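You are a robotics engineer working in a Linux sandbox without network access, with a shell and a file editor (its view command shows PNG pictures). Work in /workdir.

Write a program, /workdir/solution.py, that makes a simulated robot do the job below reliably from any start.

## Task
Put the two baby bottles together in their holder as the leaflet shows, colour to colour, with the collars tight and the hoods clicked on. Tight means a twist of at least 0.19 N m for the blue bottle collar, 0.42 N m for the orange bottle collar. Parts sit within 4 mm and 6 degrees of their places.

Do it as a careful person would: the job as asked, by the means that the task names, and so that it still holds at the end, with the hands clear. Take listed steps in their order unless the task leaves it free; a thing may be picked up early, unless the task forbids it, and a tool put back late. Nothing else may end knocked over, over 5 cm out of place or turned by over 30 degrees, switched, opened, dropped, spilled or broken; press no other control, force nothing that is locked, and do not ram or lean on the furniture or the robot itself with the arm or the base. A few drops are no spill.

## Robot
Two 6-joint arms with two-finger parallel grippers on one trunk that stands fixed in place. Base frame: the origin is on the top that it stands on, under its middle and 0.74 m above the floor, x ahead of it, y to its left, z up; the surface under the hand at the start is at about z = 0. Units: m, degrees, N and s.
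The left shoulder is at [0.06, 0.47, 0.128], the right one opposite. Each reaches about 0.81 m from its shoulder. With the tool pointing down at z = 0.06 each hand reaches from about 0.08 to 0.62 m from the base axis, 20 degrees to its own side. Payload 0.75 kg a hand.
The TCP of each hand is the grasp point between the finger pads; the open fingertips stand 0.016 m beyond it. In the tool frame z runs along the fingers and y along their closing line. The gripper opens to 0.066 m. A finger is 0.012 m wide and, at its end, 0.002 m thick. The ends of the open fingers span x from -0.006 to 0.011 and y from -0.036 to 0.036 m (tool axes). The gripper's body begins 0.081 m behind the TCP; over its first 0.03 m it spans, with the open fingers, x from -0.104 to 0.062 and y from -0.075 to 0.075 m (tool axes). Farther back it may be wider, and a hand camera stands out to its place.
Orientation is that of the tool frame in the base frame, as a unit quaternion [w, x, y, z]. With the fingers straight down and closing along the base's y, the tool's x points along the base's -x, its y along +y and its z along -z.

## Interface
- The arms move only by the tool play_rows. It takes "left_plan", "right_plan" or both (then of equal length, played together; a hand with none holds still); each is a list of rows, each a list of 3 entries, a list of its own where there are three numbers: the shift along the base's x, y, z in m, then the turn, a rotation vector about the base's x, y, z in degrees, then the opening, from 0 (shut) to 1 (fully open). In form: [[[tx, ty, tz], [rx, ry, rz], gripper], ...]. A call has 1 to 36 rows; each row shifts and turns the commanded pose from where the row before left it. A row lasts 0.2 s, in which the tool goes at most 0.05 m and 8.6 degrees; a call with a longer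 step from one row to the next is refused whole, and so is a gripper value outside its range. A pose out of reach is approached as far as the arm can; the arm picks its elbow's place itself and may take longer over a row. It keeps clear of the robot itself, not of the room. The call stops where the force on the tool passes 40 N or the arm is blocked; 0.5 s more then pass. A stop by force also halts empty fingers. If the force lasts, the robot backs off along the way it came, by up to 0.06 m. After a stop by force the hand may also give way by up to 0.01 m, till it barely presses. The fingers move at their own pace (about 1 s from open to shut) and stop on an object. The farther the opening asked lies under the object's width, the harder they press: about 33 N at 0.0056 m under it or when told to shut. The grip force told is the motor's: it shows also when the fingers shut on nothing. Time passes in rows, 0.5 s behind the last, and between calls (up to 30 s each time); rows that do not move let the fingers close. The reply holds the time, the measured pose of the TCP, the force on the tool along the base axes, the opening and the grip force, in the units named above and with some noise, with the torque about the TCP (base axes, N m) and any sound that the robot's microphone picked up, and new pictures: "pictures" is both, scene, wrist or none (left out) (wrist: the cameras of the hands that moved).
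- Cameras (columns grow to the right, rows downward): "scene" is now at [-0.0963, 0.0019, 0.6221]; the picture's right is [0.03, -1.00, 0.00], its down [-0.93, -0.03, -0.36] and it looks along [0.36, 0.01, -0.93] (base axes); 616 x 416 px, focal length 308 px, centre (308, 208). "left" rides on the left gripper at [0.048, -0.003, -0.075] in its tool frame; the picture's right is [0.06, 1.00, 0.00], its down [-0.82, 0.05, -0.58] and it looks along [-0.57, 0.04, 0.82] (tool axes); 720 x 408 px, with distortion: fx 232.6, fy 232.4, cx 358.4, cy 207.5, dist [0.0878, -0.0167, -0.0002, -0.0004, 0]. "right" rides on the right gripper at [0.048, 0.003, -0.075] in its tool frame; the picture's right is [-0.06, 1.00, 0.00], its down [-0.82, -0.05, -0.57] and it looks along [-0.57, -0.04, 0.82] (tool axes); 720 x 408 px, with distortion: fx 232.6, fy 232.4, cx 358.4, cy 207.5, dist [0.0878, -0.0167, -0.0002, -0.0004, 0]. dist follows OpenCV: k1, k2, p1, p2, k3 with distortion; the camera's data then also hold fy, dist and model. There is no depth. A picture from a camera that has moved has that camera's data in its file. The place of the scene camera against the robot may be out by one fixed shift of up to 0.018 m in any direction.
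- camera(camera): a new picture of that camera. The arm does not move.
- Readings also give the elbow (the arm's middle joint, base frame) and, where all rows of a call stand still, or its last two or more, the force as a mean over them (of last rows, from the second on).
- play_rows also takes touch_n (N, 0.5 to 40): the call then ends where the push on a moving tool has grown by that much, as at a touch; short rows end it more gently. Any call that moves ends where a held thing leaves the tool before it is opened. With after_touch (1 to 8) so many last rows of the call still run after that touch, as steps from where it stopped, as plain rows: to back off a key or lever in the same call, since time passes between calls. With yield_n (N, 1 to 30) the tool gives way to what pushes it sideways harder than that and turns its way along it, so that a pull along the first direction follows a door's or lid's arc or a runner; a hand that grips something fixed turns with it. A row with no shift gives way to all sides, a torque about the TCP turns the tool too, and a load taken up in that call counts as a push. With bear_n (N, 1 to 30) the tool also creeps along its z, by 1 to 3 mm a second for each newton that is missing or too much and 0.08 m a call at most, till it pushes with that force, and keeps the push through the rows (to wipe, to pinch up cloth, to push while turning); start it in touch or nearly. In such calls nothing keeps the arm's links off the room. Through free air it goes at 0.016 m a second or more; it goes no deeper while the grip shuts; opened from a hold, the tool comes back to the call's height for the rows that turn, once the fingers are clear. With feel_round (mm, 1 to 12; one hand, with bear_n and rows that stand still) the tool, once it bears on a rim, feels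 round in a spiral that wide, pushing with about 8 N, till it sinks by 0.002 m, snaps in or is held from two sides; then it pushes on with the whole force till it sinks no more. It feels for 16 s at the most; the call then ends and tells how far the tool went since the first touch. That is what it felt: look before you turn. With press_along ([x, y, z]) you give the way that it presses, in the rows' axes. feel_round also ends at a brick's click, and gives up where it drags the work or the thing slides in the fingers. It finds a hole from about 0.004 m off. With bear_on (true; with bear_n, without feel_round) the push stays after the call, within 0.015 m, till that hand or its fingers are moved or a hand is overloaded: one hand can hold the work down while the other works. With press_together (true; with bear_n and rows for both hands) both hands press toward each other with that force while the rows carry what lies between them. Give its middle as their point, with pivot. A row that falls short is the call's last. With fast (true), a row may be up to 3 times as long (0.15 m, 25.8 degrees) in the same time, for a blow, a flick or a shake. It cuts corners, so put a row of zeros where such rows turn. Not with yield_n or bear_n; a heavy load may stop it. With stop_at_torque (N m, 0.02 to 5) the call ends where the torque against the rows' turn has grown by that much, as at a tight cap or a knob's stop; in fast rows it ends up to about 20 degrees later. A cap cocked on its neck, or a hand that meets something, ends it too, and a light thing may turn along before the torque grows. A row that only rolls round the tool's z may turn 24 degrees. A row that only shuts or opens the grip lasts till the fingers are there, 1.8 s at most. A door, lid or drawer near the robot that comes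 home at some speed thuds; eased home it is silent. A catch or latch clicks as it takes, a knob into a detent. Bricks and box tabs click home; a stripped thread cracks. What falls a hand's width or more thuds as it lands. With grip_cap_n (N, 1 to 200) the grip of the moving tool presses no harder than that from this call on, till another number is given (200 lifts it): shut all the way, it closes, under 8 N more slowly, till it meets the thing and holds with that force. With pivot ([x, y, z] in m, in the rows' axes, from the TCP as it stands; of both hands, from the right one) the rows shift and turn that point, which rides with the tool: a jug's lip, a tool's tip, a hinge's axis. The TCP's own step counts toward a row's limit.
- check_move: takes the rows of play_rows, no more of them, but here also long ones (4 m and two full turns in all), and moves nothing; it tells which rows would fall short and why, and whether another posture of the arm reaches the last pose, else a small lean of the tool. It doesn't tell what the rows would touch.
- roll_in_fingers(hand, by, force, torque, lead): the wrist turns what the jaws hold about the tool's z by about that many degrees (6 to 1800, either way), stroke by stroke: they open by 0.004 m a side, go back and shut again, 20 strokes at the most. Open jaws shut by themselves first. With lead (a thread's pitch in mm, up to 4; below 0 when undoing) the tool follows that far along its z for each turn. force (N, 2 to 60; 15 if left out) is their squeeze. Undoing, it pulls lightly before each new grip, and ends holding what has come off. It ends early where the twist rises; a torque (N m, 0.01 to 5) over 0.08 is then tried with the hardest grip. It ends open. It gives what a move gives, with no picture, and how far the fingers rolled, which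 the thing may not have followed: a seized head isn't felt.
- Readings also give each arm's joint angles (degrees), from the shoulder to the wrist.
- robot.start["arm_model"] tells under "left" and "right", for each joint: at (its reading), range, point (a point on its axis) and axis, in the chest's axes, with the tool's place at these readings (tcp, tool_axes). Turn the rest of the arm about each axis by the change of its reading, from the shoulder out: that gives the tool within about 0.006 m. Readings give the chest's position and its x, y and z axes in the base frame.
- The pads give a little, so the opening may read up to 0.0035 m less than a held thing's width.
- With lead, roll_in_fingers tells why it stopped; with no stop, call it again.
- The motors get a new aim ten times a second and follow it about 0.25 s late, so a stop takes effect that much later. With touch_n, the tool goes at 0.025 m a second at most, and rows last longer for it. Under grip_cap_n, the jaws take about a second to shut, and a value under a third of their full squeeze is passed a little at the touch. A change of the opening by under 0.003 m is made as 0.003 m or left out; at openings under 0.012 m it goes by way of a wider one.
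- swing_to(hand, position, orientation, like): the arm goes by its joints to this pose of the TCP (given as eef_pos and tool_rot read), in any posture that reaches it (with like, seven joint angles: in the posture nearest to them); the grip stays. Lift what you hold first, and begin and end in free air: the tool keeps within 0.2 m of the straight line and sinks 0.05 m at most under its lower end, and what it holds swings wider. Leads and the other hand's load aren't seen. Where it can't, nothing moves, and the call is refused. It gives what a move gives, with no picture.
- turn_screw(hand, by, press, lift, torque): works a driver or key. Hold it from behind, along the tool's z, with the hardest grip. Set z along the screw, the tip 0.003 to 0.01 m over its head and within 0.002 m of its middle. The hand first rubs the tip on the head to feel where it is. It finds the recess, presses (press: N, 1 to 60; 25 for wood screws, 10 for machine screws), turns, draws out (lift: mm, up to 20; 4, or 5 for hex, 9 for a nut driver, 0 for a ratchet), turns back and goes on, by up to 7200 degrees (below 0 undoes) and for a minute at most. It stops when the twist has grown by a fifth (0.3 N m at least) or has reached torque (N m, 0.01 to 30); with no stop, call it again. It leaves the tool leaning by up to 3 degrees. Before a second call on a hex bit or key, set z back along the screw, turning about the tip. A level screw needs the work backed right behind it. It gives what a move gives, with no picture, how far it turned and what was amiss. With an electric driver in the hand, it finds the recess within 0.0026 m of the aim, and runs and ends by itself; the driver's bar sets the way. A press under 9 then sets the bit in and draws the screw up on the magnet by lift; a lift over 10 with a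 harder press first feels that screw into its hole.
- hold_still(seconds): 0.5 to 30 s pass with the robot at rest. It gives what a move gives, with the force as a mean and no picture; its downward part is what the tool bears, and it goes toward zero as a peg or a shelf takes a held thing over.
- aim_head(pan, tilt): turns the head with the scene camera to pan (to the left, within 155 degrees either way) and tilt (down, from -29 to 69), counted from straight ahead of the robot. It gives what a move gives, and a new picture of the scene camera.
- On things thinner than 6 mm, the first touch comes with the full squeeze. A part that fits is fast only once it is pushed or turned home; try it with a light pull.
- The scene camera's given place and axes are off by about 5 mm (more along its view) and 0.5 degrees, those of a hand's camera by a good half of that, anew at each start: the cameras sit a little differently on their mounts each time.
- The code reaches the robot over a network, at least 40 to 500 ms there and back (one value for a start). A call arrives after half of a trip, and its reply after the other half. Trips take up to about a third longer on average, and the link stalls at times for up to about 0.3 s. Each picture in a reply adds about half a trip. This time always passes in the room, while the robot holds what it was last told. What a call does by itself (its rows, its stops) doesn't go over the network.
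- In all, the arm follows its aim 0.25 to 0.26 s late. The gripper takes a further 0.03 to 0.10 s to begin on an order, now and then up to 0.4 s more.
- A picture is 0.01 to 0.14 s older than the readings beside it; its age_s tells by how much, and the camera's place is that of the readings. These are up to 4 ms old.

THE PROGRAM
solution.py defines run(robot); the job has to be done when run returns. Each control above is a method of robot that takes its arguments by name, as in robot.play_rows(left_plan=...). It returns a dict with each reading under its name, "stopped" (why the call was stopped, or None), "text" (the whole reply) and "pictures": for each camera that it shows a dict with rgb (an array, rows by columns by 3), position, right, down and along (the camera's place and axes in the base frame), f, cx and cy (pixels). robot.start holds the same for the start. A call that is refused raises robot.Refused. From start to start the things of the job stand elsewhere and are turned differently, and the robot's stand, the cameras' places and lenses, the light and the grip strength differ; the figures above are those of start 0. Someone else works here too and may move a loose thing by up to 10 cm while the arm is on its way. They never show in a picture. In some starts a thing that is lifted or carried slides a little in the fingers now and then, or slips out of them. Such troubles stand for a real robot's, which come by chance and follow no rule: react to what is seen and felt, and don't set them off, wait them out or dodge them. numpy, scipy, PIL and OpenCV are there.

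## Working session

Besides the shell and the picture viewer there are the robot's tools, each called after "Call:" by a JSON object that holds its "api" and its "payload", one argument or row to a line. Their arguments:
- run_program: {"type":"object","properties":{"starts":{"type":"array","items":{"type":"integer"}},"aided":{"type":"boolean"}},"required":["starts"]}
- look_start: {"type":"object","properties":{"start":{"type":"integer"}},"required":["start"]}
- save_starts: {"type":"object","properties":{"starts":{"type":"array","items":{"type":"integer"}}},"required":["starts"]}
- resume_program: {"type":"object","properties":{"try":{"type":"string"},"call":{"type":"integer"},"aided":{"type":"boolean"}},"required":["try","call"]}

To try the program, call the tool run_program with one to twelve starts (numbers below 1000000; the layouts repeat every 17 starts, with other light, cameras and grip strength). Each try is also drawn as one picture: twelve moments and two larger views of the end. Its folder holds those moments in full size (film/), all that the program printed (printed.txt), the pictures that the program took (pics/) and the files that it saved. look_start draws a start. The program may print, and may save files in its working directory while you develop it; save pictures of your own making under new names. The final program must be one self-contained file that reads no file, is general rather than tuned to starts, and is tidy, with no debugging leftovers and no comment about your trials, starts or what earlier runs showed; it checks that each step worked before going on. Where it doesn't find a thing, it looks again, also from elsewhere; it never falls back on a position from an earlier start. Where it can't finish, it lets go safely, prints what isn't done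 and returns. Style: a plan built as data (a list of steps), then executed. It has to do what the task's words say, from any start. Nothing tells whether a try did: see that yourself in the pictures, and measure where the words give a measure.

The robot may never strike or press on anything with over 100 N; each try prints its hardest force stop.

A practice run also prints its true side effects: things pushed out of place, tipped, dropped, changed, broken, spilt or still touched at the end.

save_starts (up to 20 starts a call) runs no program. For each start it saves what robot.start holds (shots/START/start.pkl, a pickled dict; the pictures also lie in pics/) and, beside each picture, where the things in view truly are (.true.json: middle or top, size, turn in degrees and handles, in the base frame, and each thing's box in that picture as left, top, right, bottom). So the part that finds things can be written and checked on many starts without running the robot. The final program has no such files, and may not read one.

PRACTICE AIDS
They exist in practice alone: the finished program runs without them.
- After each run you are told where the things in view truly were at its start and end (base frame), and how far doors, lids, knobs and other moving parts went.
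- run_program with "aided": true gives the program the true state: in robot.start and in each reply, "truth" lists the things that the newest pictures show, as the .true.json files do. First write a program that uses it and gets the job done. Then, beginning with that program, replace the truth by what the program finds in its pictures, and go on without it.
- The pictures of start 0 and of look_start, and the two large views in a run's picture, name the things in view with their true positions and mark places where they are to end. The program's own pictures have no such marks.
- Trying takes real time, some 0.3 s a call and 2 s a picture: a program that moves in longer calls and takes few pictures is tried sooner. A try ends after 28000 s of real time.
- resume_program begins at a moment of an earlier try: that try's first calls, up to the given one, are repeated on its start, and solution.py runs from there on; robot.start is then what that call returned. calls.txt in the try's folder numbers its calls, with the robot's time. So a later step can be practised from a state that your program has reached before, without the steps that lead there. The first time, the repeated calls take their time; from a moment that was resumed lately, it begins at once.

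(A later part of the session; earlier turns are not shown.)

```bash
cd /workdir && cat src/h_job.py
```

```text
# ---------------------------------------------------------------- the job

PLAYS_IN_HAND = [(spread(0.3, 0.05, 0.3, 0.1, 0.4, 0.15), 0), (spread(4, 0.4, 6, 0.5, 1.5, 1), 0.07),
                 (spread(8, 1, 8, 2, 12, 4), 0.19)]
PLAYS_AT_REST = [(spread(0.3, 0.3, 0.2, 0.5, 0.5, 0.5), 0), (spread(3, 3, 2, 4, 4, 4), 0.12),
                 (spread(9, 9, 6, 15, 15, 15), 0.22)]
COCKED = spread(3, 3, 3, 5, 5, 5)
WOBBLING = spread(1, 1, 0.5, 1, 1, 0)
NUDGES = np.array([(0, 0), (0, 0), (1, 0), (-1, 0), (0, 1), (0, -1), (2, 0), (-2, 0)])
VANTAGES = [(0.14, 0.12, 55), (0.02, 0.2, 95), (0.16, 0.27, 130), (0.1, 0.3, 30), (0.2, 0.17, 175), (0.12, 0.42, 70),
            (0.2, 0.0, -20)]


class Job:
    """The steps of the plan and what they share."""

    def __init__(self, robot):
        shapes = {name: part.shape for name, part in PARTS.items()}
        self.room = Room(robot, {'holder': HOLDER_SHAPE, **shapes, 'mug': MUG_SHAPE})
        self.robot, self.arms, self.things = robot, self.room.arms, self.room.things
        self.done, self.failures, self.cocked, self.tried = set(), Counter(), set(), set()

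    def attempt(self, step):
        """Does a step, or frees the hands for another go; what has failed twice is then tried in another way."""
        try:
            if any(arm.held for arm in self.arms):
                raise Trouble('a hand is not free')
            getattr(self, step.action)(step.name)
        except Exception as trouble:
            if not isinstance(trouble, (Trouble, self.robot.Refused)): print('CRASH'); _log(traceback.format_exc())  # DEV
            print(f'Trying to {step.action} the {step.name}: {trouble}')
            self.failures[step] += 1
            for arm in self.arms if self.failures[step] > 1 else []:
                arm.shunned.append(arm.bound_for)
            self.recover()
        else:
            self.done.add(step)
            for arm in self.arms:
                arm.shunned.clear()

    # finding

    def overlook(self):
        """Takes the hands out of the way, looks at the whole table and clears up what is in doubt."""
        for arm in self.arms:
            self.room.park(arm)
        for thing, fit in self.room.look().items():
            if fit < 0.35 and thing.name != 'mug':
                thing.doubtful = True
        self.clear_up()

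    def clear_up(self):
        for thing in self.things.values():
            if thing.known and thing.doubtful:
                self.examine(thing)

    def scan(self, ahead, inward, yaw):
        """Looks over the table with each hand in turn."""
        for arm in self.arms:
            place = arm.shoulder + [ahead, -inward * arm.side, 0.1]
            self.room.go(arm, frame(place, pointing(-yaw * DEG * arm.side)))
            self.room.look(arm)
            if inward > 0.25:
                self.room.park(arm)

    def search(self, things):
        for vantage in VANTAGES:
            if all(thing.known for thing in things):
                break
            self.scan(*vantage)
            self.overlook()
        for thing in things:
            if not thing.known:
                self.room.refuted.clear()
                raise Trouble(f'the {thing.name} is nowhere to be seen')

    def survey(self, _):
        room = self.room
        room.find_leaflet(room.snap())
        self.overlook()
        for arm in self.arms:
            room.look(arm, also=arm.fingers)
        for vantage in VANTAGES[:3]:
            self.scan(*vantage)
        room.find_leaflet(room.snap())
        self.search([self.things[name] for name in ['holder', *PARTS]])
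        blue, orange = self.things['blue teat'], self.things['orange teat']
        if blue.place()[1] < orange.place()[1]:
            blue.name, orange.name = orange.name, blue.name
            self.things.update({teat.name: teat for teat in (blue, orange)})

    def see(self, arm, thing, moved=0.02):
        """Looks by a hand and insists that a thing, or something on it, is where it should be."""
        expected = thing.place()
        for least in (0.5, 0.4):
            fits = self.room.look(arm)
            if max(fits.get(part, 0) for part in self.room.stack(thing)) >= least:
                break
            thing.loosen(4 * WOBBLING if thing.parent else STANDING)
        else:
            thing.doubtful = True
            raise Trouble(f'the {thing.name} is not where it was')
        if norm(thing.place() - expected) > moved:
            raise Trouble(f'the {thing.name} has moved')

    def stance(self, place, point, ignore=()):
        """The hand and tool pose that most easily bring a point of the tool to a place."""
        poses = [grip_pose(place, yaw, pitch, point) for yaw in YAWS for pitch in PITCHES[:4]]
        gaps = {arm: self.room.clearance(arm, ignore) for arm in self.arms}
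        for _, arm, pose in cheapest_first((strain(arm, gap, pose, 0.015 * Z), arm, pose)
                                           for arm, gap in gaps.items() for pose in poses):
            if arm.clears_body(pose):
                self.room.park(self.room.other(arm))
                return arm, pose
        raise Trouble('no hand can get there')

    def examine(self, thing):
        """Looks closely at a thing that may lie otherwise than thought, and forgets it if it is not there."""
        room, middle = self.room, apply(thing.pose(), thing.shape.coloured.mean(0))
        try:
            arm, pose = self.stance(middle, IN_VIEW + 0.04 * Z * (len(room.stack(thing)) > 1))
            room.go(arm, pose)
        except Trouble:
            if not thing.parent:
                room.refuted.append((thing.shape, middle))
                self.lose(thing)
            raise
        picture, chain, fast = room.snap(arm), [thing], self.fastened(thing)
        if thing.parent:
            self.things['holder'].loosen(0.3 * STANDING)
            chain = [thing.parent, thing] if thing.parent.parent else chain
            for part in room.stack(chain[0]):
                self.seat(part)
            if thing.shape is RING_SHAPE:
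                room.find_turn(picture, thing)
        elif thing.name in PARTS:
            room.find_lie(picture, thing)
        for body in chain:
            guesses = [(body.base, *play) for play in PLAYS_AT_REST]
            if body is not chain[0] and not fast:
                guesses += [(body.base @ cocking, COCKED, 0.17) for cocking in PARTS[body.name].cockings()]
            room.likeliest(picture, thing if fast else body, body, guesses)
        fit = room.look(arm, picture=picture).get(thing, 1 if thing.parent else 0)
        if CLEAR in thing.shape.paints and not thing.parent and abs(thing.pose()[2, 2]) < 0.6:
            ways = thing.pose(), thing.pose() @ pivoted(thing.shape.coloured.mean(0), np.pi * X)
            thing.attach(None, max(ways, key=lambda way: clear_marks(picture, way)), STANDING)
        room.log('examined', thing.name, fit, [round(tilt(body.pose()) / DEG, 1) for body in chain])  # DEV
        room.park(arm)
        thing.doubtful = bool(fit < (0.4 if thing.parent else 0.55))
        if thing.doubtful and not (fast and thing.name in CAUGHT_UNDER):
            room.refuted += [(thing.shape, middle)] * (not thing.parent)
            self.lose(thing)
        self.undo([body for body in chain if body.parent and not self.sits(body, 1.5) and not self.fastened(body)])

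    def lose(self, thing):
        """Forgets where a thing is, and all that was only laid on it."""
        lost = [part for part in self.room.stack(thing) if part is thing or not self.fastened(part)]
        for part in lost:
            part.parent, part.known, part.doubtful = None, False, True
        self.undo(lost)

    def undo(self, things):
        """Puts the steps that were done with these things back on the list."""
        undone = {step for step in self.done if self.things.get(step.name) in things}
        self.done -= undone
        if undone:
            raise Trouble(f'the {things[0].name} is not in its place')

    def lay_again(self, thing):
        """Has a part that will not go home taken off and laid on anew."""
        self.cocked.add(thing)
        thing.doubtful = True
        self.undo([thing])

    def fastened(self, thing):
        """Whether a part is screwed or clicked on, or caught under a collar that is."""
        name = CAUGHT_UNDER.get(thing.name, thing.name)
        return any(step.name == name and step.action in ('screw', 'click') for step in self.done)

    def sits(self, thing, slack=1.0, fastened=False):
        """Whether a part was seen upright in its place, either laid on or fastened."""
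        part, local = PARTS[thing.name], thing.local()
        miss = (local[:3, 3] - part.seat) / slack
        return (thing.parent is self.things[part.on] and thing not in self.cocked
                and norm(miss[:2]) < 3 * MM and tilt(local) < 4.5 * DEG * slack
                and -2 * MM < miss[2] < 2 * MM + (0 if fastened else part.rest / slack))

    def seat(self, thing, fastened=False):
        """Takes a part to be upright in its place."""
        part, local, ring = PARTS[thing.name], thing.local(), thing.shape is RING_SHAPE
        fastened = fastened or self.fastened(thing)
        play = 1.5 * MM * (ring or part.on == 'holder')
        miss = np.clip(local[:3, 3] - part.seat, [-play, -play, 0], [play, play, 0 if fastened else part.rest])
        sigma = spread(0.5, 0.5, 0.4, 0.3, 0.3, ring) * (0.4 if fastened else 1)
        thing.attach(thing.parent, frame(part.seat + miss, turn(heading(local[:, 0]) * Z)), sigma)

    def lay_on(self, thing):
        """Takes a part to lie loosely in its place."""
        part = PARTS[thing.name]
        thing.attach(self.things[part.on], frame(part.seat + part.rest * Z), WOBBLING)

    def confirm(self, thing, fastened=False):
        """Insists that a part sits in its place, and from then on takes that for known."""
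        self.room.log('confirm', thing.name, (thing.local()[:3, 3] - PARTS[thing.name].seat) / MM, tilt(thing.local()) / DEG)  # DEV
        if not self.sits(thing, fastened=fastened):
            thing.doubtful = True
            raise Trouble(f'the {thing.name} does not sit right')
        self.seat(thing, fastened)

    # choosing a way

    def column(self, thing):
        """A part with the bottle that it belongs on and all on that: what the fingers may come close to."""
        on = PARTS[thing.name].on
        return self.room.stack(thing) + ([] if on == 'holder' else self.room.stack(self.things[on]))

    def routes(self, thing, start, goals):
        """The ways for one hand to carry a part from a pose to a goal, as (strain, arm, grip, goal)."""
        part, routes = PARTS[thing.name], []
        for arm in self.arms:
            from_gap = self.room.clearance(arm, self.column(thing) if thing.parent and thing.parent.parent else [thing])
            gaps = [self.room.clearance(arm, ignore) for ignore in (self.room.stack(thing), self.column(thing))]
            for grips in part.grips(fallen=tilt(start) > 40 * DEG):
                takes = cheapest_first((strain(arm, from_gap, start @ grip, way_back(start @ grip)), grip)
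                                       for grip in grips)
                for goal in goals if takes else []:
                    gap, base, best = gaps[bool(goal.target)], goal.base(), takes[0][1]
                    give = min(strain(arm, gap, base @ laying @ best, (goal.clear + 0.012) * Z)
                               for laying in goal.layings(part.shape, best[:3, 1]))
                    detour = 3 * goal.tip + 20 * goal.tip * (goal.tip > part.tipping)
                    routes += [(take + give + detour, arm, grip, goal) for take, grip in takes]
        return cheapest_first(routes)

    def free_spots(self, thing, arm=None):
        """Places for a thing on the table, the roomiest first: near an arm, or else between the two."""
        tree = cKDTree(np.concatenate([FIXED] + self.room.clouds([thing]))[:, :2])
        places = np.mgrid[0:0.37:0.02, -0.5:0.51:0.02].reshape(2, -1).T
        places = places[abs(norm(places - arm.shoulder[:2], axis=1) - 0.37) < 0.16 if arm else abs(places[:, 1]) < 0.31]
        room, spots = np.minimum(tree.query(places)[0], places[:, 0] - NEAREST) - thing.shape.radius, []
        for i in np.argsort(0.08 * abs(places[:, 1]) - np.minimum(room, 0.05)):
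            if room[i] > 0.008 and all(norm(places[i] - spot) > 0.07 for spot in spots):
                spots.append(places[i])
        return spots[:4]

    def offers(self, thing, seat):
        """Yields ways to bring a part to its seat, or else to the table for a better grip; the best first."""
        part, start = PARTS[thing.name], thing.pose()
        if tilt(start) > 40 * DEG:
            spots = [spot for arm in self.arms for spot in self.free_spots(thing, arm)[:3]]
            tips = {0, part.tipping / 2, part.tipping, *[lie for lie in part.shape.lies if lie < tilt(start) + 0.3]}
            yield from self.routes(thing, start, [Goal(None, spot, tip) for spot in spots for tip in tips])
            return
        blind = 20 * bool(thing.parent and part.twist)  # a collar that is laid on anew hides the teat
        routes = [(cost + blind, *rest) for cost, *rest in self.routes(thing, start, [seat])]
        yield from (route for route in routes if route[0] < 3)
        for spot in self.free_spots(thing):
            for onward in self.routes(thing, resting(part.shape, spot, turn(90 * DEG * Z)), [seat])[:1]:
                relays = self.routes(thing, start, [Goal(None, spot)])
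                routes += [(cost + onward[0] + 2, *rest) for cost, *rest in relays]
        yield from cheapest_first(routes)

    def choose(self, thing, seat):
        """The hand and the grip to take a part with, and the goal to take it to."""
        blocked = set()
        for _, arm, grip, goal in self.offers(thing, seat):
            if (arm, grip.tobytes()) not in blocked:
                self.room.log('offer', thing.name, _, arm.hand, 'pitch', (np.pi - tilt(grip)) / DEG, 'goal', None if goal.target else goal.place, goal.tip / DEG)  # DEV
                if arm.clears_body(thing.pose() @ grip):
                    return arm, grip, goal
                blocked.add((arm, grip.tobytes()))
        raise Trouble(f'no hand can take the {thing.name}')

    # taking and putting

    def reach_round(self, arm, thing, grip, back):
        """Brings the open fingers round a thing, looking on the way."""
        self.room.go(arm, shifted(thing.pose() @ grip, back))
        self.see(arm, thing)
        arm.settle(shifted(thing.pose() @ grip, 0.85 * back), 2 * MM, PAD)
        arm.glide(shifted(thing.pose() @ grip, 4 * MM * unit(back)))
        self.see(arm, thing, moved=6 * MM)
        arm.settle(thing.pose() @ grip, MM, PAD)

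    def close(self, arm, thing, width, squeeze=None):
        arm.set_opening(0, squeeze or PARTS[thing.name].squeeze)
        self.room.log('closed', thing.name, arm.opening)  # DEV
        if abs(arm.opening - width) > min(5 * MM, 0.7 * width):
< truncated lines 288-419 >
....things[name], PARTS[name]
        seat = Goal(self.things[part.on], part.seat + part.rest * Z, 0, part.entry - part.rest, part.clear - part.rest)
        for _ in range(7):
            self.overlook()
            self.search([thing, seat.target])
            if self.sits(thing):
                return self.confirm(thing)
            if thing in self.tried and not self.over_seat(thing):
                self.tried.remove(thing)
                for under in self.room.stack(seat.target)[1:]:
                    under.doubtful = not self.fastened(under)
                self.clear_up()
            arm, grip, goal = self.choose(thing, seat)
            self.take(arm, thing, grip)
            if goal is seat:
                self.tried.add(thing)
            self.put(arm, goal)
            if goal is seat:
                return self.confirm(thing)
        raise Trouble(f'the {name} cannot be brought to its place')

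    # turning

    def sweep(self, arm, collar, pitch, other_joints=None):
        """The longest free turn of a hand on a collar, clockwise, as (strain, first yaw, angle)."""
        gap = self.room.clearance(arm, self.column(collar), other_joints)
        ahead = heading(collar.place() - arm.shoulder)
        yaws = ahead + np.radians(np.arange(50, -51, -5) if pitch else np.arange(155, -156, -10))
        costs = [strain(arm, gap, self.on_collar(collar, yaw, pitch), 0.025 * Z) for yaw in yaws]
        limit = min(costs) + 3
        runs = [list(run) for free, run in itertools.groupby(zip(costs, yaws), lambda pair: pair[0] < limit) if free]
        run = np.array(max(runs, key=len, default=[(np.inf, 0)]))
        return run[:, 0].mean() + 4 * pitch ** 2, run[0, 1], run[0, 1] - run[-1, 1]

    def turner(self, collar):
        """The best hand to turn a collar alone, as (arm, pitch, first yaw, angle)."""
        offers = [(arm, pitch, *self.sweep(arm, collar, pitch)) for arm in self.arms for pitch in PITCHES[:4]]
        arm, pitch, _, first, angle = min(offers, key=lambda offer: offer[2] + 10 / (offer[4] + 0.01))
        self.room.log('turner', arm.hand, pitch / DEG, first / DEG, angle / DEG)  # DEV
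        if angle < 25 * DEG:
            raise Trouble(f'no hand has room to turn the {collar.name}')
        return arm, pitch, first, angle

    def on_collar(self, collar, yaw, pitch):
        part = PARTS[collar.name]
        height = part.waist + (part.grip - part.waist) * np.cos(pitch) + MM + 3 * MM * np.sin(pitch)
        return grip_pose(collar.place() + height * Z, yaw, pitch, PAD * [0.5, 1, 1])

    def grasp_collar(self, arm, collar, yaw, pitch, squeeze=None):
        """Takes hold of a collar. Gives the tool's pose as a function of the angle screwed clockwise."""
        def over(yaw, height=8 * MM):
            return shifted(self.on_collar(collar, yaw, pitch), height * Z)

        if norm(apply(arm.pose(), PAD) - collar.place()) > 0.03:
            self.room.go(arm, over(yaw, 0.035))
            self.see(arm, collar.parent)
        else:
            ahead = heading(collar.place() - arm.shoulder)
            now = ahead + wrap(heading(arm.pose()[:, 1]) - np.pi / 2 - ahead)
            arm.follow([arm.reach(over(angle)) for angle in np.linspace(now, yaw, int(abs(yaw - now) / (7 * DEG)) + 2)])
        arm.settle(over(yaw), 2 * MM, PAD)
        self.inspect(arm, collar)
        arm.settle(over(yaw, 0), 0.8 * MM, PAD)
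        self.close(arm, collar, PARTS[collar.name].width, squeeze)
        start = arm.pose()
        middle = apply(start, apply(inv(start), collar.place() + 0.008 * Z) * [1, 0, 1])
        return lambda angle: shifted(pivoted(middle, -angle * Z) @ start, -angle * THREAD * Z)

    def inspect(self, arm, collar):
        """Looks how far down a collar is, and how the handles under it are turned."""
        if not self.fastened(collar):
            collar.loosen(spread(0.2, 0.2, 1.5, 1, 1, 0))
        collar.parent.loosen(WOBBLING)
        self.things['holder'].loosen(0.3 * STANDING)
        if self.things['handle ring'].parent is collar.parent:
            self.room.find_turn(self.room.snap(arm), self.things['handle ring'])
        self.see(arm, collar.parent if self.fastened(collar) else collar)

    def spin(self, arm, tool, angle, press):
        """Turns a grasped collar while pressing on it, and lets go."""
        angles = [0, 0, *np.linspace(0, angle, int(abs(angle) / (6 * DEG)) + 3), angle, angle]
        arm.bear([tool(a) for a in angles], [press / 3, press / 1.5] + [press] * (len(angles) - 4) + [press / 2, 0])
        self.let_go(arm)

    def screw(self, name):
        """Runs a collar down its thread; pressing on it keeps the bottle from turning along."""
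        collar = self.things[name]
        self.overlook()
        arm, pitch, first, angle = self.turner(collar)
        whole = max(collar.local()[2, 3] - PARTS[name].seat[2], 0) / THREAD + 60 * DEG
        strokes = int(whole / angle) + 1
        for _ in range(strokes):
            tool = self.grasp_collar(arm, collar, first - (angle - whole / strokes) / 2, pitch)
            self.spin(arm, tool, whole / strokes, 15)
            collar.base = shifted(collar.base, -(whole - 60 * DEG) / strokes * THREAD * Z)
        arm.glide(shifted(arm.pose(), 0.012 * Z))
        self.inspect(arm, collar)
        self.withdraw(arm)
        if collar.local()[2, 3] > PARTS[name].seat[2] + 0.8 * PARTS[name].rest:
            self.lay_again(collar)
        self.confirm(collar, fastened=True)

    def handles_off(self):
        """The angle between the handles and the holder."""
        ring, holder = [heading(self.things[name].pose()[:, 0]) for name in ('handle ring', 'holder')]
        return wrap(ring - holder, np.pi)

    def align(self, name):
        """Turns the bottle by its collar till a look at the whole ring shows the handles along the holder."""
        ring, collar = self.things[name], self.things[CAUGHT_UNDER[name]]
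        for _ in range(5):
            self.room.log('handles before', self.handles_off() / DEG)  # DEV
            ring.doubtful = True
            self.overlook()
            self.room.log('handles', self.handles_off() / DEG)  # DEV
            if abs(self.handles_off()) < 2.5 * DEG and not ring.doubtful:
                return
            arm, pitch, first, angle = self.turner(collar)
            by = np.clip(self.handles_off(), -angle, angle)
            tool = self.grasp_collar(arm, collar, first - (angle - by) / 2, pitch, squeeze=15)
            self.spin(arm, tool, np.clip(self.handles_off(), by - 3 * DEG, by + 3 * DEG), 2)
            arm.glide(shifted(arm.pose(), 0.012 * Z))
            self.inspect(arm, collar)
            self.withdraw(arm)
        raise Trouble('the handles do not line up')

    def steadier(self, collar):
        """One hand's grip on the bottle's side and its way back, with the other hand's pitch and turn on the collar."""
        bottle, offers = collar.parent, []
        for arm in self.arms:
            gap = self.room.clearance(arm, [bottle])
            for yaw, pitch in itertools.product(np.radians(np.arange(-180, 180, 10)), np.radians([65, 75])):
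                grip = grip_pose(0.054 * Z, yaw, pitch)
                pose = bottle.pose() @ grip
                back = 0.02 * Z - 0.045 * unit(pose[:3, 2] * [1, 1, 0])
                cost = strain(arm, gap, pose, back)
                for lean in np.radians([0, 10, 20, 28, 35, 42, 50]) if cost < np.inf else []:
                    more, first, angle = self.sweep(self.room.other(arm), collar, lean, arm.inverse(pose))
                    if angle > 12 * DEG:
                        offers.append((cost + more + 1 / angle, arm, grip, back, lean, first, angle))
        for offer in cheapest_first(offers):
            self.room.log('steadier', offer[0], offer[1].hand, heading(offer[2][:, 2]) / DEG, 180 - tilt(offer[2]) / DEG, np.degrees(offer[4:]))  # DEV
            if offer[1].clears_body(bottle.pose() @ offer[2]):
                return offer[1:]
        return None

    def twist(self, arm, tool, angle, needed, press):
        """Turns a grasped collar bit by bit till the twist is ample or grows no more. Gives the twist reached."""
        felt, done, ample = [0.0] * 10, 0.0, needed + 0.32
        arm.bear([tool(0)] * 3, [press / 3, press / 1.5, press])
        while done < angle and np.mean(felt[-3:]) < ample:
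            if min(felt[-10:]) > needed + 0.05 and sum(felt[-5:]) < sum(felt[-10:-5]):
                break
            done += (ample + 0.22 - max(felt[-1], 0.1)) / STIFFNESS[5] if felt[-1] < ample else 0.3 * DEG
            arm.bear([tool(done)], press)
            felt.append(arm.twist)
            self.room.twist_log(arm, done)  # DEV
        arm.bear([tool(done - felt[-1] / STIFFNESS[5] * share) for share in (0.4, 0.8, 0.8)], [press, press / 2, 0])
        self.let_go(arm)
        return np.convolve(felt, np.ones(3) / 3).max()

    def tighten(self, name):
        """Tightens a collar while the other hand holds the bottle or, where it cannot, while pressing hard."""
        collar, needed = self.things[name], PARTS[name].twist
        self.overlook()
        if help_offered := self.steadier(collar):
            helper, grip, back, pitch, first, angle = help_offered
            arm, by, press = self.room.other(helper), min(angle, 40 * DEG), 8
            self.reach_round(helper, collar.parent, grip, back)
            self.close(helper, collar.parent, PARTS[collar.parent.name].width)
        else:
            arm, pitch, first, angle = self.turner(collar)
            by, press = min(angle, 60 * DEG), 32
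        for _ in range(round(120 * DEG / by)):
            tool = self.grasp_collar(arm, collar, first - (angle - by) / 2, pitch)
            felt = self.twist(arm, tool, by, needed, press)
            if felt > needed + 0.15:
                break
        self.withdraw(arm)
        self.withdraw(self.room.other(arm))
        self.inspect(arm, collar)
        self.confirm(collar, fastened=True)
        if felt < needed + 0.07:
            raise Trouble(f'the {name} took only {felt:.2f} N m')

    # pressing

    def snapped(self):
        """Whether a snap was heard since the last part was lifted."""
        return any(sound in arm.heard for arm in self.arms for sound in ('snap', 'click'))

    def press(self, hood):
        """Presses on top of a hood with the fingertips, harder and harder till it snaps on."""
        arm, pose = self.stance(apply(hood.pose(), hood.shape.points[:, 2].max() * Z), FINGERTIP, self.column(hood))
        grip = shifted(pose, -hood.place())
        self.room.go(arm, shifted(pose, 0.015 * Z))
        self.see(arm, hood)
        arm.set_opening(0.014)
        touch = shifted(grip, hood.place())
        arm.settle(shifted(touch, 2 * MM * Z), 1.5 * MM, FINGERTIP)
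        for force in range(4, 32, 3):
            arm.bear([shifted(touch, np.clip((arm.pose() - touch)[2, 3], -4 * MM, 0) * Z)], force)
            self.room.log('press', force, arm.reply[arm.hand + '_force'], (arm.pose() - touch)[:3, 3] / MM, arm.heard)  # DEV
            if self.snapped() or arm.push > 31 or norm((arm.pose() - touch)[:2, 3]) > 8 * MM:
                break
        arm.bear([touch] * 2, [force / 2, 0])
        arm.glide(shifted(touch, 0.015 * Z))
        self.let_go(arm)

    def click(self, name):
        hood = self.things[name]
        self.clear_up()
        if not self.snapped():
            self.press(hood)
        if not self.snapped():
            self.lay_again(hood)
        hood.attach(hood.parent, frame(PARTS[name].seat), 0.2 * WOBBLING)

    # ending

    def withdraw(self, arm):
        """Backs a hand out of whatever it is at; an empty one opens first."""
        if not arm.held:
            self.let_go(arm)
        tool = arm.pose()
        if tool[2, 3] < 0.18:
            sideways = tool[2, 2] > -0.5 and not arm.held
            back = 0.02 * Z - 0.05 * unit(tool[:3, 2] * [1, 1, 0]) if sideways else min(0.055, 0.19 - tool[2, 3]) * Z
            share = next((share for share in (1, 0.6, 0.3) if arm.inverse(shifted(tool, share * back)) is not None), 0)
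            arm.glide(shifted(tool, share * back))
        if not arm.held:
            arm.width = WIDEST
            arm.open()

    def set_down(self, arm, spot):
        """Feels for the table with a part that lies in the fingers in an unknown way, and lets go there."""
        thing = arm.held
        pose = frame([*spot, 0], pointing(heading(spot - arm.shoulder[:2])))
        self.room.go(arm, shifted(pose, 0.12 * Z))
        for height in np.arange(0.11, 0.021, -0.008):
            arm.glide(shifted(pose, height * Z), step=3 * MM, free=False)
            if arm.pose()[2, 3] > height + 3 * MM:
                break
        self.let_go(arm)
        self.lose(thing)
        arm.glide(shifted(pose, 0.16 * Z))

    def recover(self):
        """Frees the hands for another go at a step."""
        reply = self.robot.hold_still(seconds=3)
        for arm in self.arms:
            arm.note(reply)
            if self.slipped(arm):
                self.dropped(arm)
        for arm in sorted(self.arms, key=lambda arm: -arm.pose()[2, 3]):
            with suppress(Exception):
                self.withdraw(arm)
        for arm, blindly in itertools.product(self.arms, (False, True)):
            for spot in self.free_spots(arm.held, arm)[:4 if blindly else 2] if arm.held else []:
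                with suppress(Exception):
                    if arm.held and blindly:
                        self.set_down(arm, spot)
                    elif arm.held:
                        self.put(arm, Goal(None, spot))
                if self.slipped(arm):
                    return self.recover()

    def over_seat(self, thing):
        part = PARTS[thing.name]
        target = self.things[part.on]
        return target.known and norm((thing.place() - apply(target.pose(), part.seat))[:2]) < 0.025

    def slipped(self, arm):
        """Whether the held part has left the fingers; over its seat they may have shut on what is under it."""
        return arm.held and arm.opening < (0.8 * arm.width if self.over_seat(arm.held) else min(arm.width / 3, 5 * MM))

    def dropped(self, arm):
        """Notes that the held part has left the fingers; over its seat it may have fallen into place."""
        thing, arm.held = arm.held, None
        thing.shape = PARTS[thing.name].shape
        if self.over_seat(thing):
            self.lay_on(thing)
            thing.doubtful = True
        else:
            self.lose(thing)

    def review(self, _):
        """Looks the finished bottles over."""
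        for name in ('blue hood', 'orange hood'):
            thing = self.things[name]
            thing.parent.loosen(WOBBLING)
            self.examine(thing)
            if not (self.sits(thing, 1.3, fastened=True) and self.sits(thing.parent, 1.3)):
                raise Trouble(f'the {name} does not sit right')
        self.align('handle ring')
```

```bash
cd /workdir && sed -n 284,422p src/h_job.py; cat src/i_plan.py
```

```text
    def close(self, arm, thing, width, squeeze=None):
        arm.set_opening(0, squeeze or PARTS[thing.name].squeeze)
        self.room.log('closed', thing.name, arm.opening)  # DEV
        if abs(arm.opening - width) > min(5 * MM, 0.7 * width):
            thing.doubtful = True
            raise Trouble(f'the fingers missed the {thing.name}')

    def take(self, arm, thing, grip):
        pad, under = grip @ frame(PAD), thing.parent
        arm.width = HANDLE_WIDTH if abs(pad[0, 3]) > 0.03 else PARTS[thing.name].width
        arm.open()
        self.reach_round(arm, thing, grip, way_back(thing.pose() @ grip))
        self.close(arm, thing, arm.width)
        held = inv(arm.pose()) @ thing.pose() @ pad
        arm.grasp.attach(arm, frame(held[:3, 3] * [1, 0, 1], turn(turn_vector(held[:3, :3]) * Y)),
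                         spread(1, 0.3, 0.7, 0.5, 0.7, 2))
        thing.attach(arm.grasp, inv(pad), np.zeros(6))
        arm.held = thing
        self.cocked.discard(thing)
        lifted = shifted(arm.pose(), 0.04 * Z)
        if under and PARTS[thing.name].twist:
            self.ease_off(arm, thing, under)
        arm.glide(lifted)
        for either in self.arms:
            either.heard = ''

    def ease_off(self, arm, collar, bottle):
        """Lifts a collar a little. Where the bottle comes along, the thread has caught, and the collar stays on."""
        start, low, teat = arm.pose(), bottle.base, self.things[collar.name.replace('collar', 'teat')]
        arm.glide(shifted(start, 0.018 * Z))
        raised = shifted(low, (arm.pose() - start)[2, 3] * Z)
        self.room.likeliest(self.room.snap(arm), teat, bottle, [(low, WOBBLING, 0), (raised, WOBBLING, 0.3)])
        if bottle.base is raised:
            bottle.base = low
            arm.glide(start, step=2 * MM, free=False)
            self.let_go(arm)
            self.lay_on(collar)
            raise Trouble(f'the {collar.name} has caught the thread')

    def check_hold(self, arm, target=None):
        """Looks how the part lies in the fingers, and where its target is."""
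        thing, part, picture = arm.held, PARTS[arm.held.name], self.room.snap(arm)
        if part.squeeze < 20:
            share = np.clip((arm.opening + 0.5 * MM) / (part.width + 2.5 * MM), 0.85, 1)
            thing.shape = part.shape.squashed(thing.base[1, :3], share)
        self.room.likeliest(picture, thing, arm.grasp, [(arm.grasp.base, *play) for play in PLAYS_IN_HAND])
        fits = self.room.look(arm, picture=picture)
        if fits.get(thing, 0) < 0.4:
            raise Trouble(f'the {thing.name} does not show in the fingers')
        if target and max([fits[body] for body in self.room.stack(target) if body in fits], default=1) < 0.5:
            self.see(arm, target)

    def tool_for(self, arm, goal, laying, height, nudge=(0, 0)):
        """The tool's pose that has the held part so high over a laying, nudged along the tool's x and y."""
        tool = goal.base() @ laying @ inv(arm.held.pose()) @ arm.pose()
        return shifted(tool, [*tool[:2, :2] @ nudge, height])

    def hover(self, arm, goal):
        """Brings the held part over its goal, after a look at it from beside that. Gives its laying there."""
        thing, room = arm.held, self.room
        for aside in [0.04] * bool(goal.target) + [0] * 3:
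            gap = room.clearance(arm, self.column(thing) if goal.target else room.stack(thing))
            layings = goal.layings(thing.shape, (inv(thing.pose()) @ arm.pose())[:3, 1])
            tools = [self.tool_for(arm, goal, laying, 0) for laying in layings]
            offers = cheapest_first((strain(arm, gap, shifted(tool, MM * Z), goal.clear * Z, 0.59), laying, tool)
                                    for laying, tool in zip(layings, tools))
            laying = next((laying for _, laying, tool in offers if arm.clears_body(tool)), None)
            if laying is None:
                raise Trouble(f'the {thing.name} cannot be put down in this grip')
            pose = self.tool_for(arm, goal, laying, goal.clear + 0.012, (aside, 0))
            if aside and strain(arm, room.clearance(arm), pose, MM * Z) == np.inf:
                continue
            room.go(arm, pose)
            if goal.target:
                goal.target.loosen(WOBBLING if goal.target.parent else 0.3 * STANDING)
            self.check_hold(arm, None if aside else goal.target)
            if norm((self.tool_for(arm, goal, laying, 0) - arm.pose())[:2, 3]) < 0.012:
                return laying
        raise Trouble(f'the {thing.name} does not come over its place')

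    def lower(self, arm, goal, laying, nudge):
        """Lowers the held part from just over its goal till it meets something. Tells whether it is home."""
        def left():
            return (arm.pose() - self.tool_for(arm, goal, laying, 0))[2, 3]

        for height in np.linspace(goal.entry, -2 * MM, int(goal.entry / (7 * MM)) + 2)[1:]:
            if not arm.blocked:
                arm.glide(self.tool_for(arm, goal, laying, height, nudge), step=2 * MM, free=False)
            self.room.log('lower', height / MM, 'left', left() / MM, 'off', (arm.pose() - self.tool_for(arm, goal, laying, 0))[:2, 3] / MM, arm.push)  # DEV
            if left() > height + 4.5 * MM:
                break
        rebound = max(arm.relax() - 0.7 * MM, 0)
        home = max(2 * MM, goal.entry / 3) + rebound if goal.target else np.inf
        if left() > home:
            self.check_hold(arm)
        return left() < home

    def put(self, arm, goal):
        """Lays the held part down at a goal and lets go."""
        thing, laying = arm.held, self.hover(arm, goal)

        def settle(height, within, nudge=(0, 0)):
            tool = self.tool_for(arm, goal, laying, height, nudge)
            if steps_between(arm.pose(), tool, np.inf, 20 * DEG) > 1:
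                raise Trouble(f'the {thing.name} has turned in the fingers')
            arm.settle(tool, within, apply(inv(arm.pose()), thing.place()))

        if goal.clear > goal.entry:
            settle(goal.clear + 5 * MM, 2 * MM)
        for nudge in NUDGES * max(1.5 * MM, goal.entry / 7):
            settle(goal.entry + 5 * MM, 2 * MM)
            self.check_hold(arm)
            settle(goal.entry + 2.5 * MM, 0.6 * MM if goal.target else 3 * MM, nudge)
            if self.lower(arm, goal, laying, nudge):
                break
        else:
            thing.doubtful = True
            raise Trouble(f'the {thing.name} does not go in')
        self.let_go(arm)
        if goal.tip:
            rights_itself = goal.tip <= PARTS[thing.name].tipping
            thing.attach(None, resting(thing.shape, goal.place) if rights_itself else laying, STANDING)
            thing.doubtful = True
        else:
            thing.attach(goal.target, laying, spread(1, 1, 2, 2, 2, 3) if goal.target else STANDING)
            self.see(arm, thing)
        self.withdraw(arm)

    def let_go(self, arm):
        if arm.held:
            arm.held.shape, arm.held = PARTS[arm.held.name].shape, None
        arm.open()

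    def fit(self, name):
        """Takes a part and lays it in its place; after a miss it first sees to what lies under that."""
        thing, part = self.things[name], PARTS[name]
        seat = Goal(self.things[part.on], part.seat + part.rest * Z, 0, part.entry - part.rest, part.clear - part.rest)
        for _ in range(7):
            self.overlook()
# ---------------------------------------------------------------- the plan

Step = namedtuple('Step', 'number action name')
PLAN = [Step(number, *step) for number, step in enumerate([
    ('survey', 'table'),
    ('fit', 'blue bottle'),
    ('fit', 'orange bottle'),
    ('fit', 'handle ring'),
    ('fit', 'blue teat'),
    ('fit', 'orange teat'),
    ('fit', 'blue collar'),
    ('screw', 'blue collar'),
    ('fit', 'orange collar'),
    ('screw', 'orange collar'),
    ('align', 'handle ring'),
    ('tighten', 'blue collar'),
    ('tighten', 'orange collar'),
    ('align', 'handle ring'),
    ('fit', 'blue hood'),
    ('click', 'blue hood'),
    ('fit', 'orange hood'),
    ('click', 'orange hood'),
    ('review', 'work'),
])]
TRIES = {'survey': 3, 'fit': 8, 'screw': 4, 'align': 3, 'tighten': 3, 'click': 3, 'review': 2}
NEEDED_TO_GO_ON = ('survey', 'fit', 'screw')


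def run(robot):
    job = Job(robot)
    dev_start(job)  # DEV
    while steps := [step for step in PLAN if step not in job.done and job.failures[step] < TRIES[step.action]]:
        step = steps[0]
        dev_step(job, step)  # DEV
        job.attempt(step)
        if job.failures[step] == TRIES[step.action] and step.action in NEEDED_TO_GO_ON:
            break
    for arm in job.arms:
        with suppress(Trouble, robot.Refused):
            job.room.park(arm)
    left = [f'{step.action} the {step.name}' for step in PLAN if step not in job.done]
    print('Not done: ' + ', '.join(left) if left else 'Both bottles are put together.')
```

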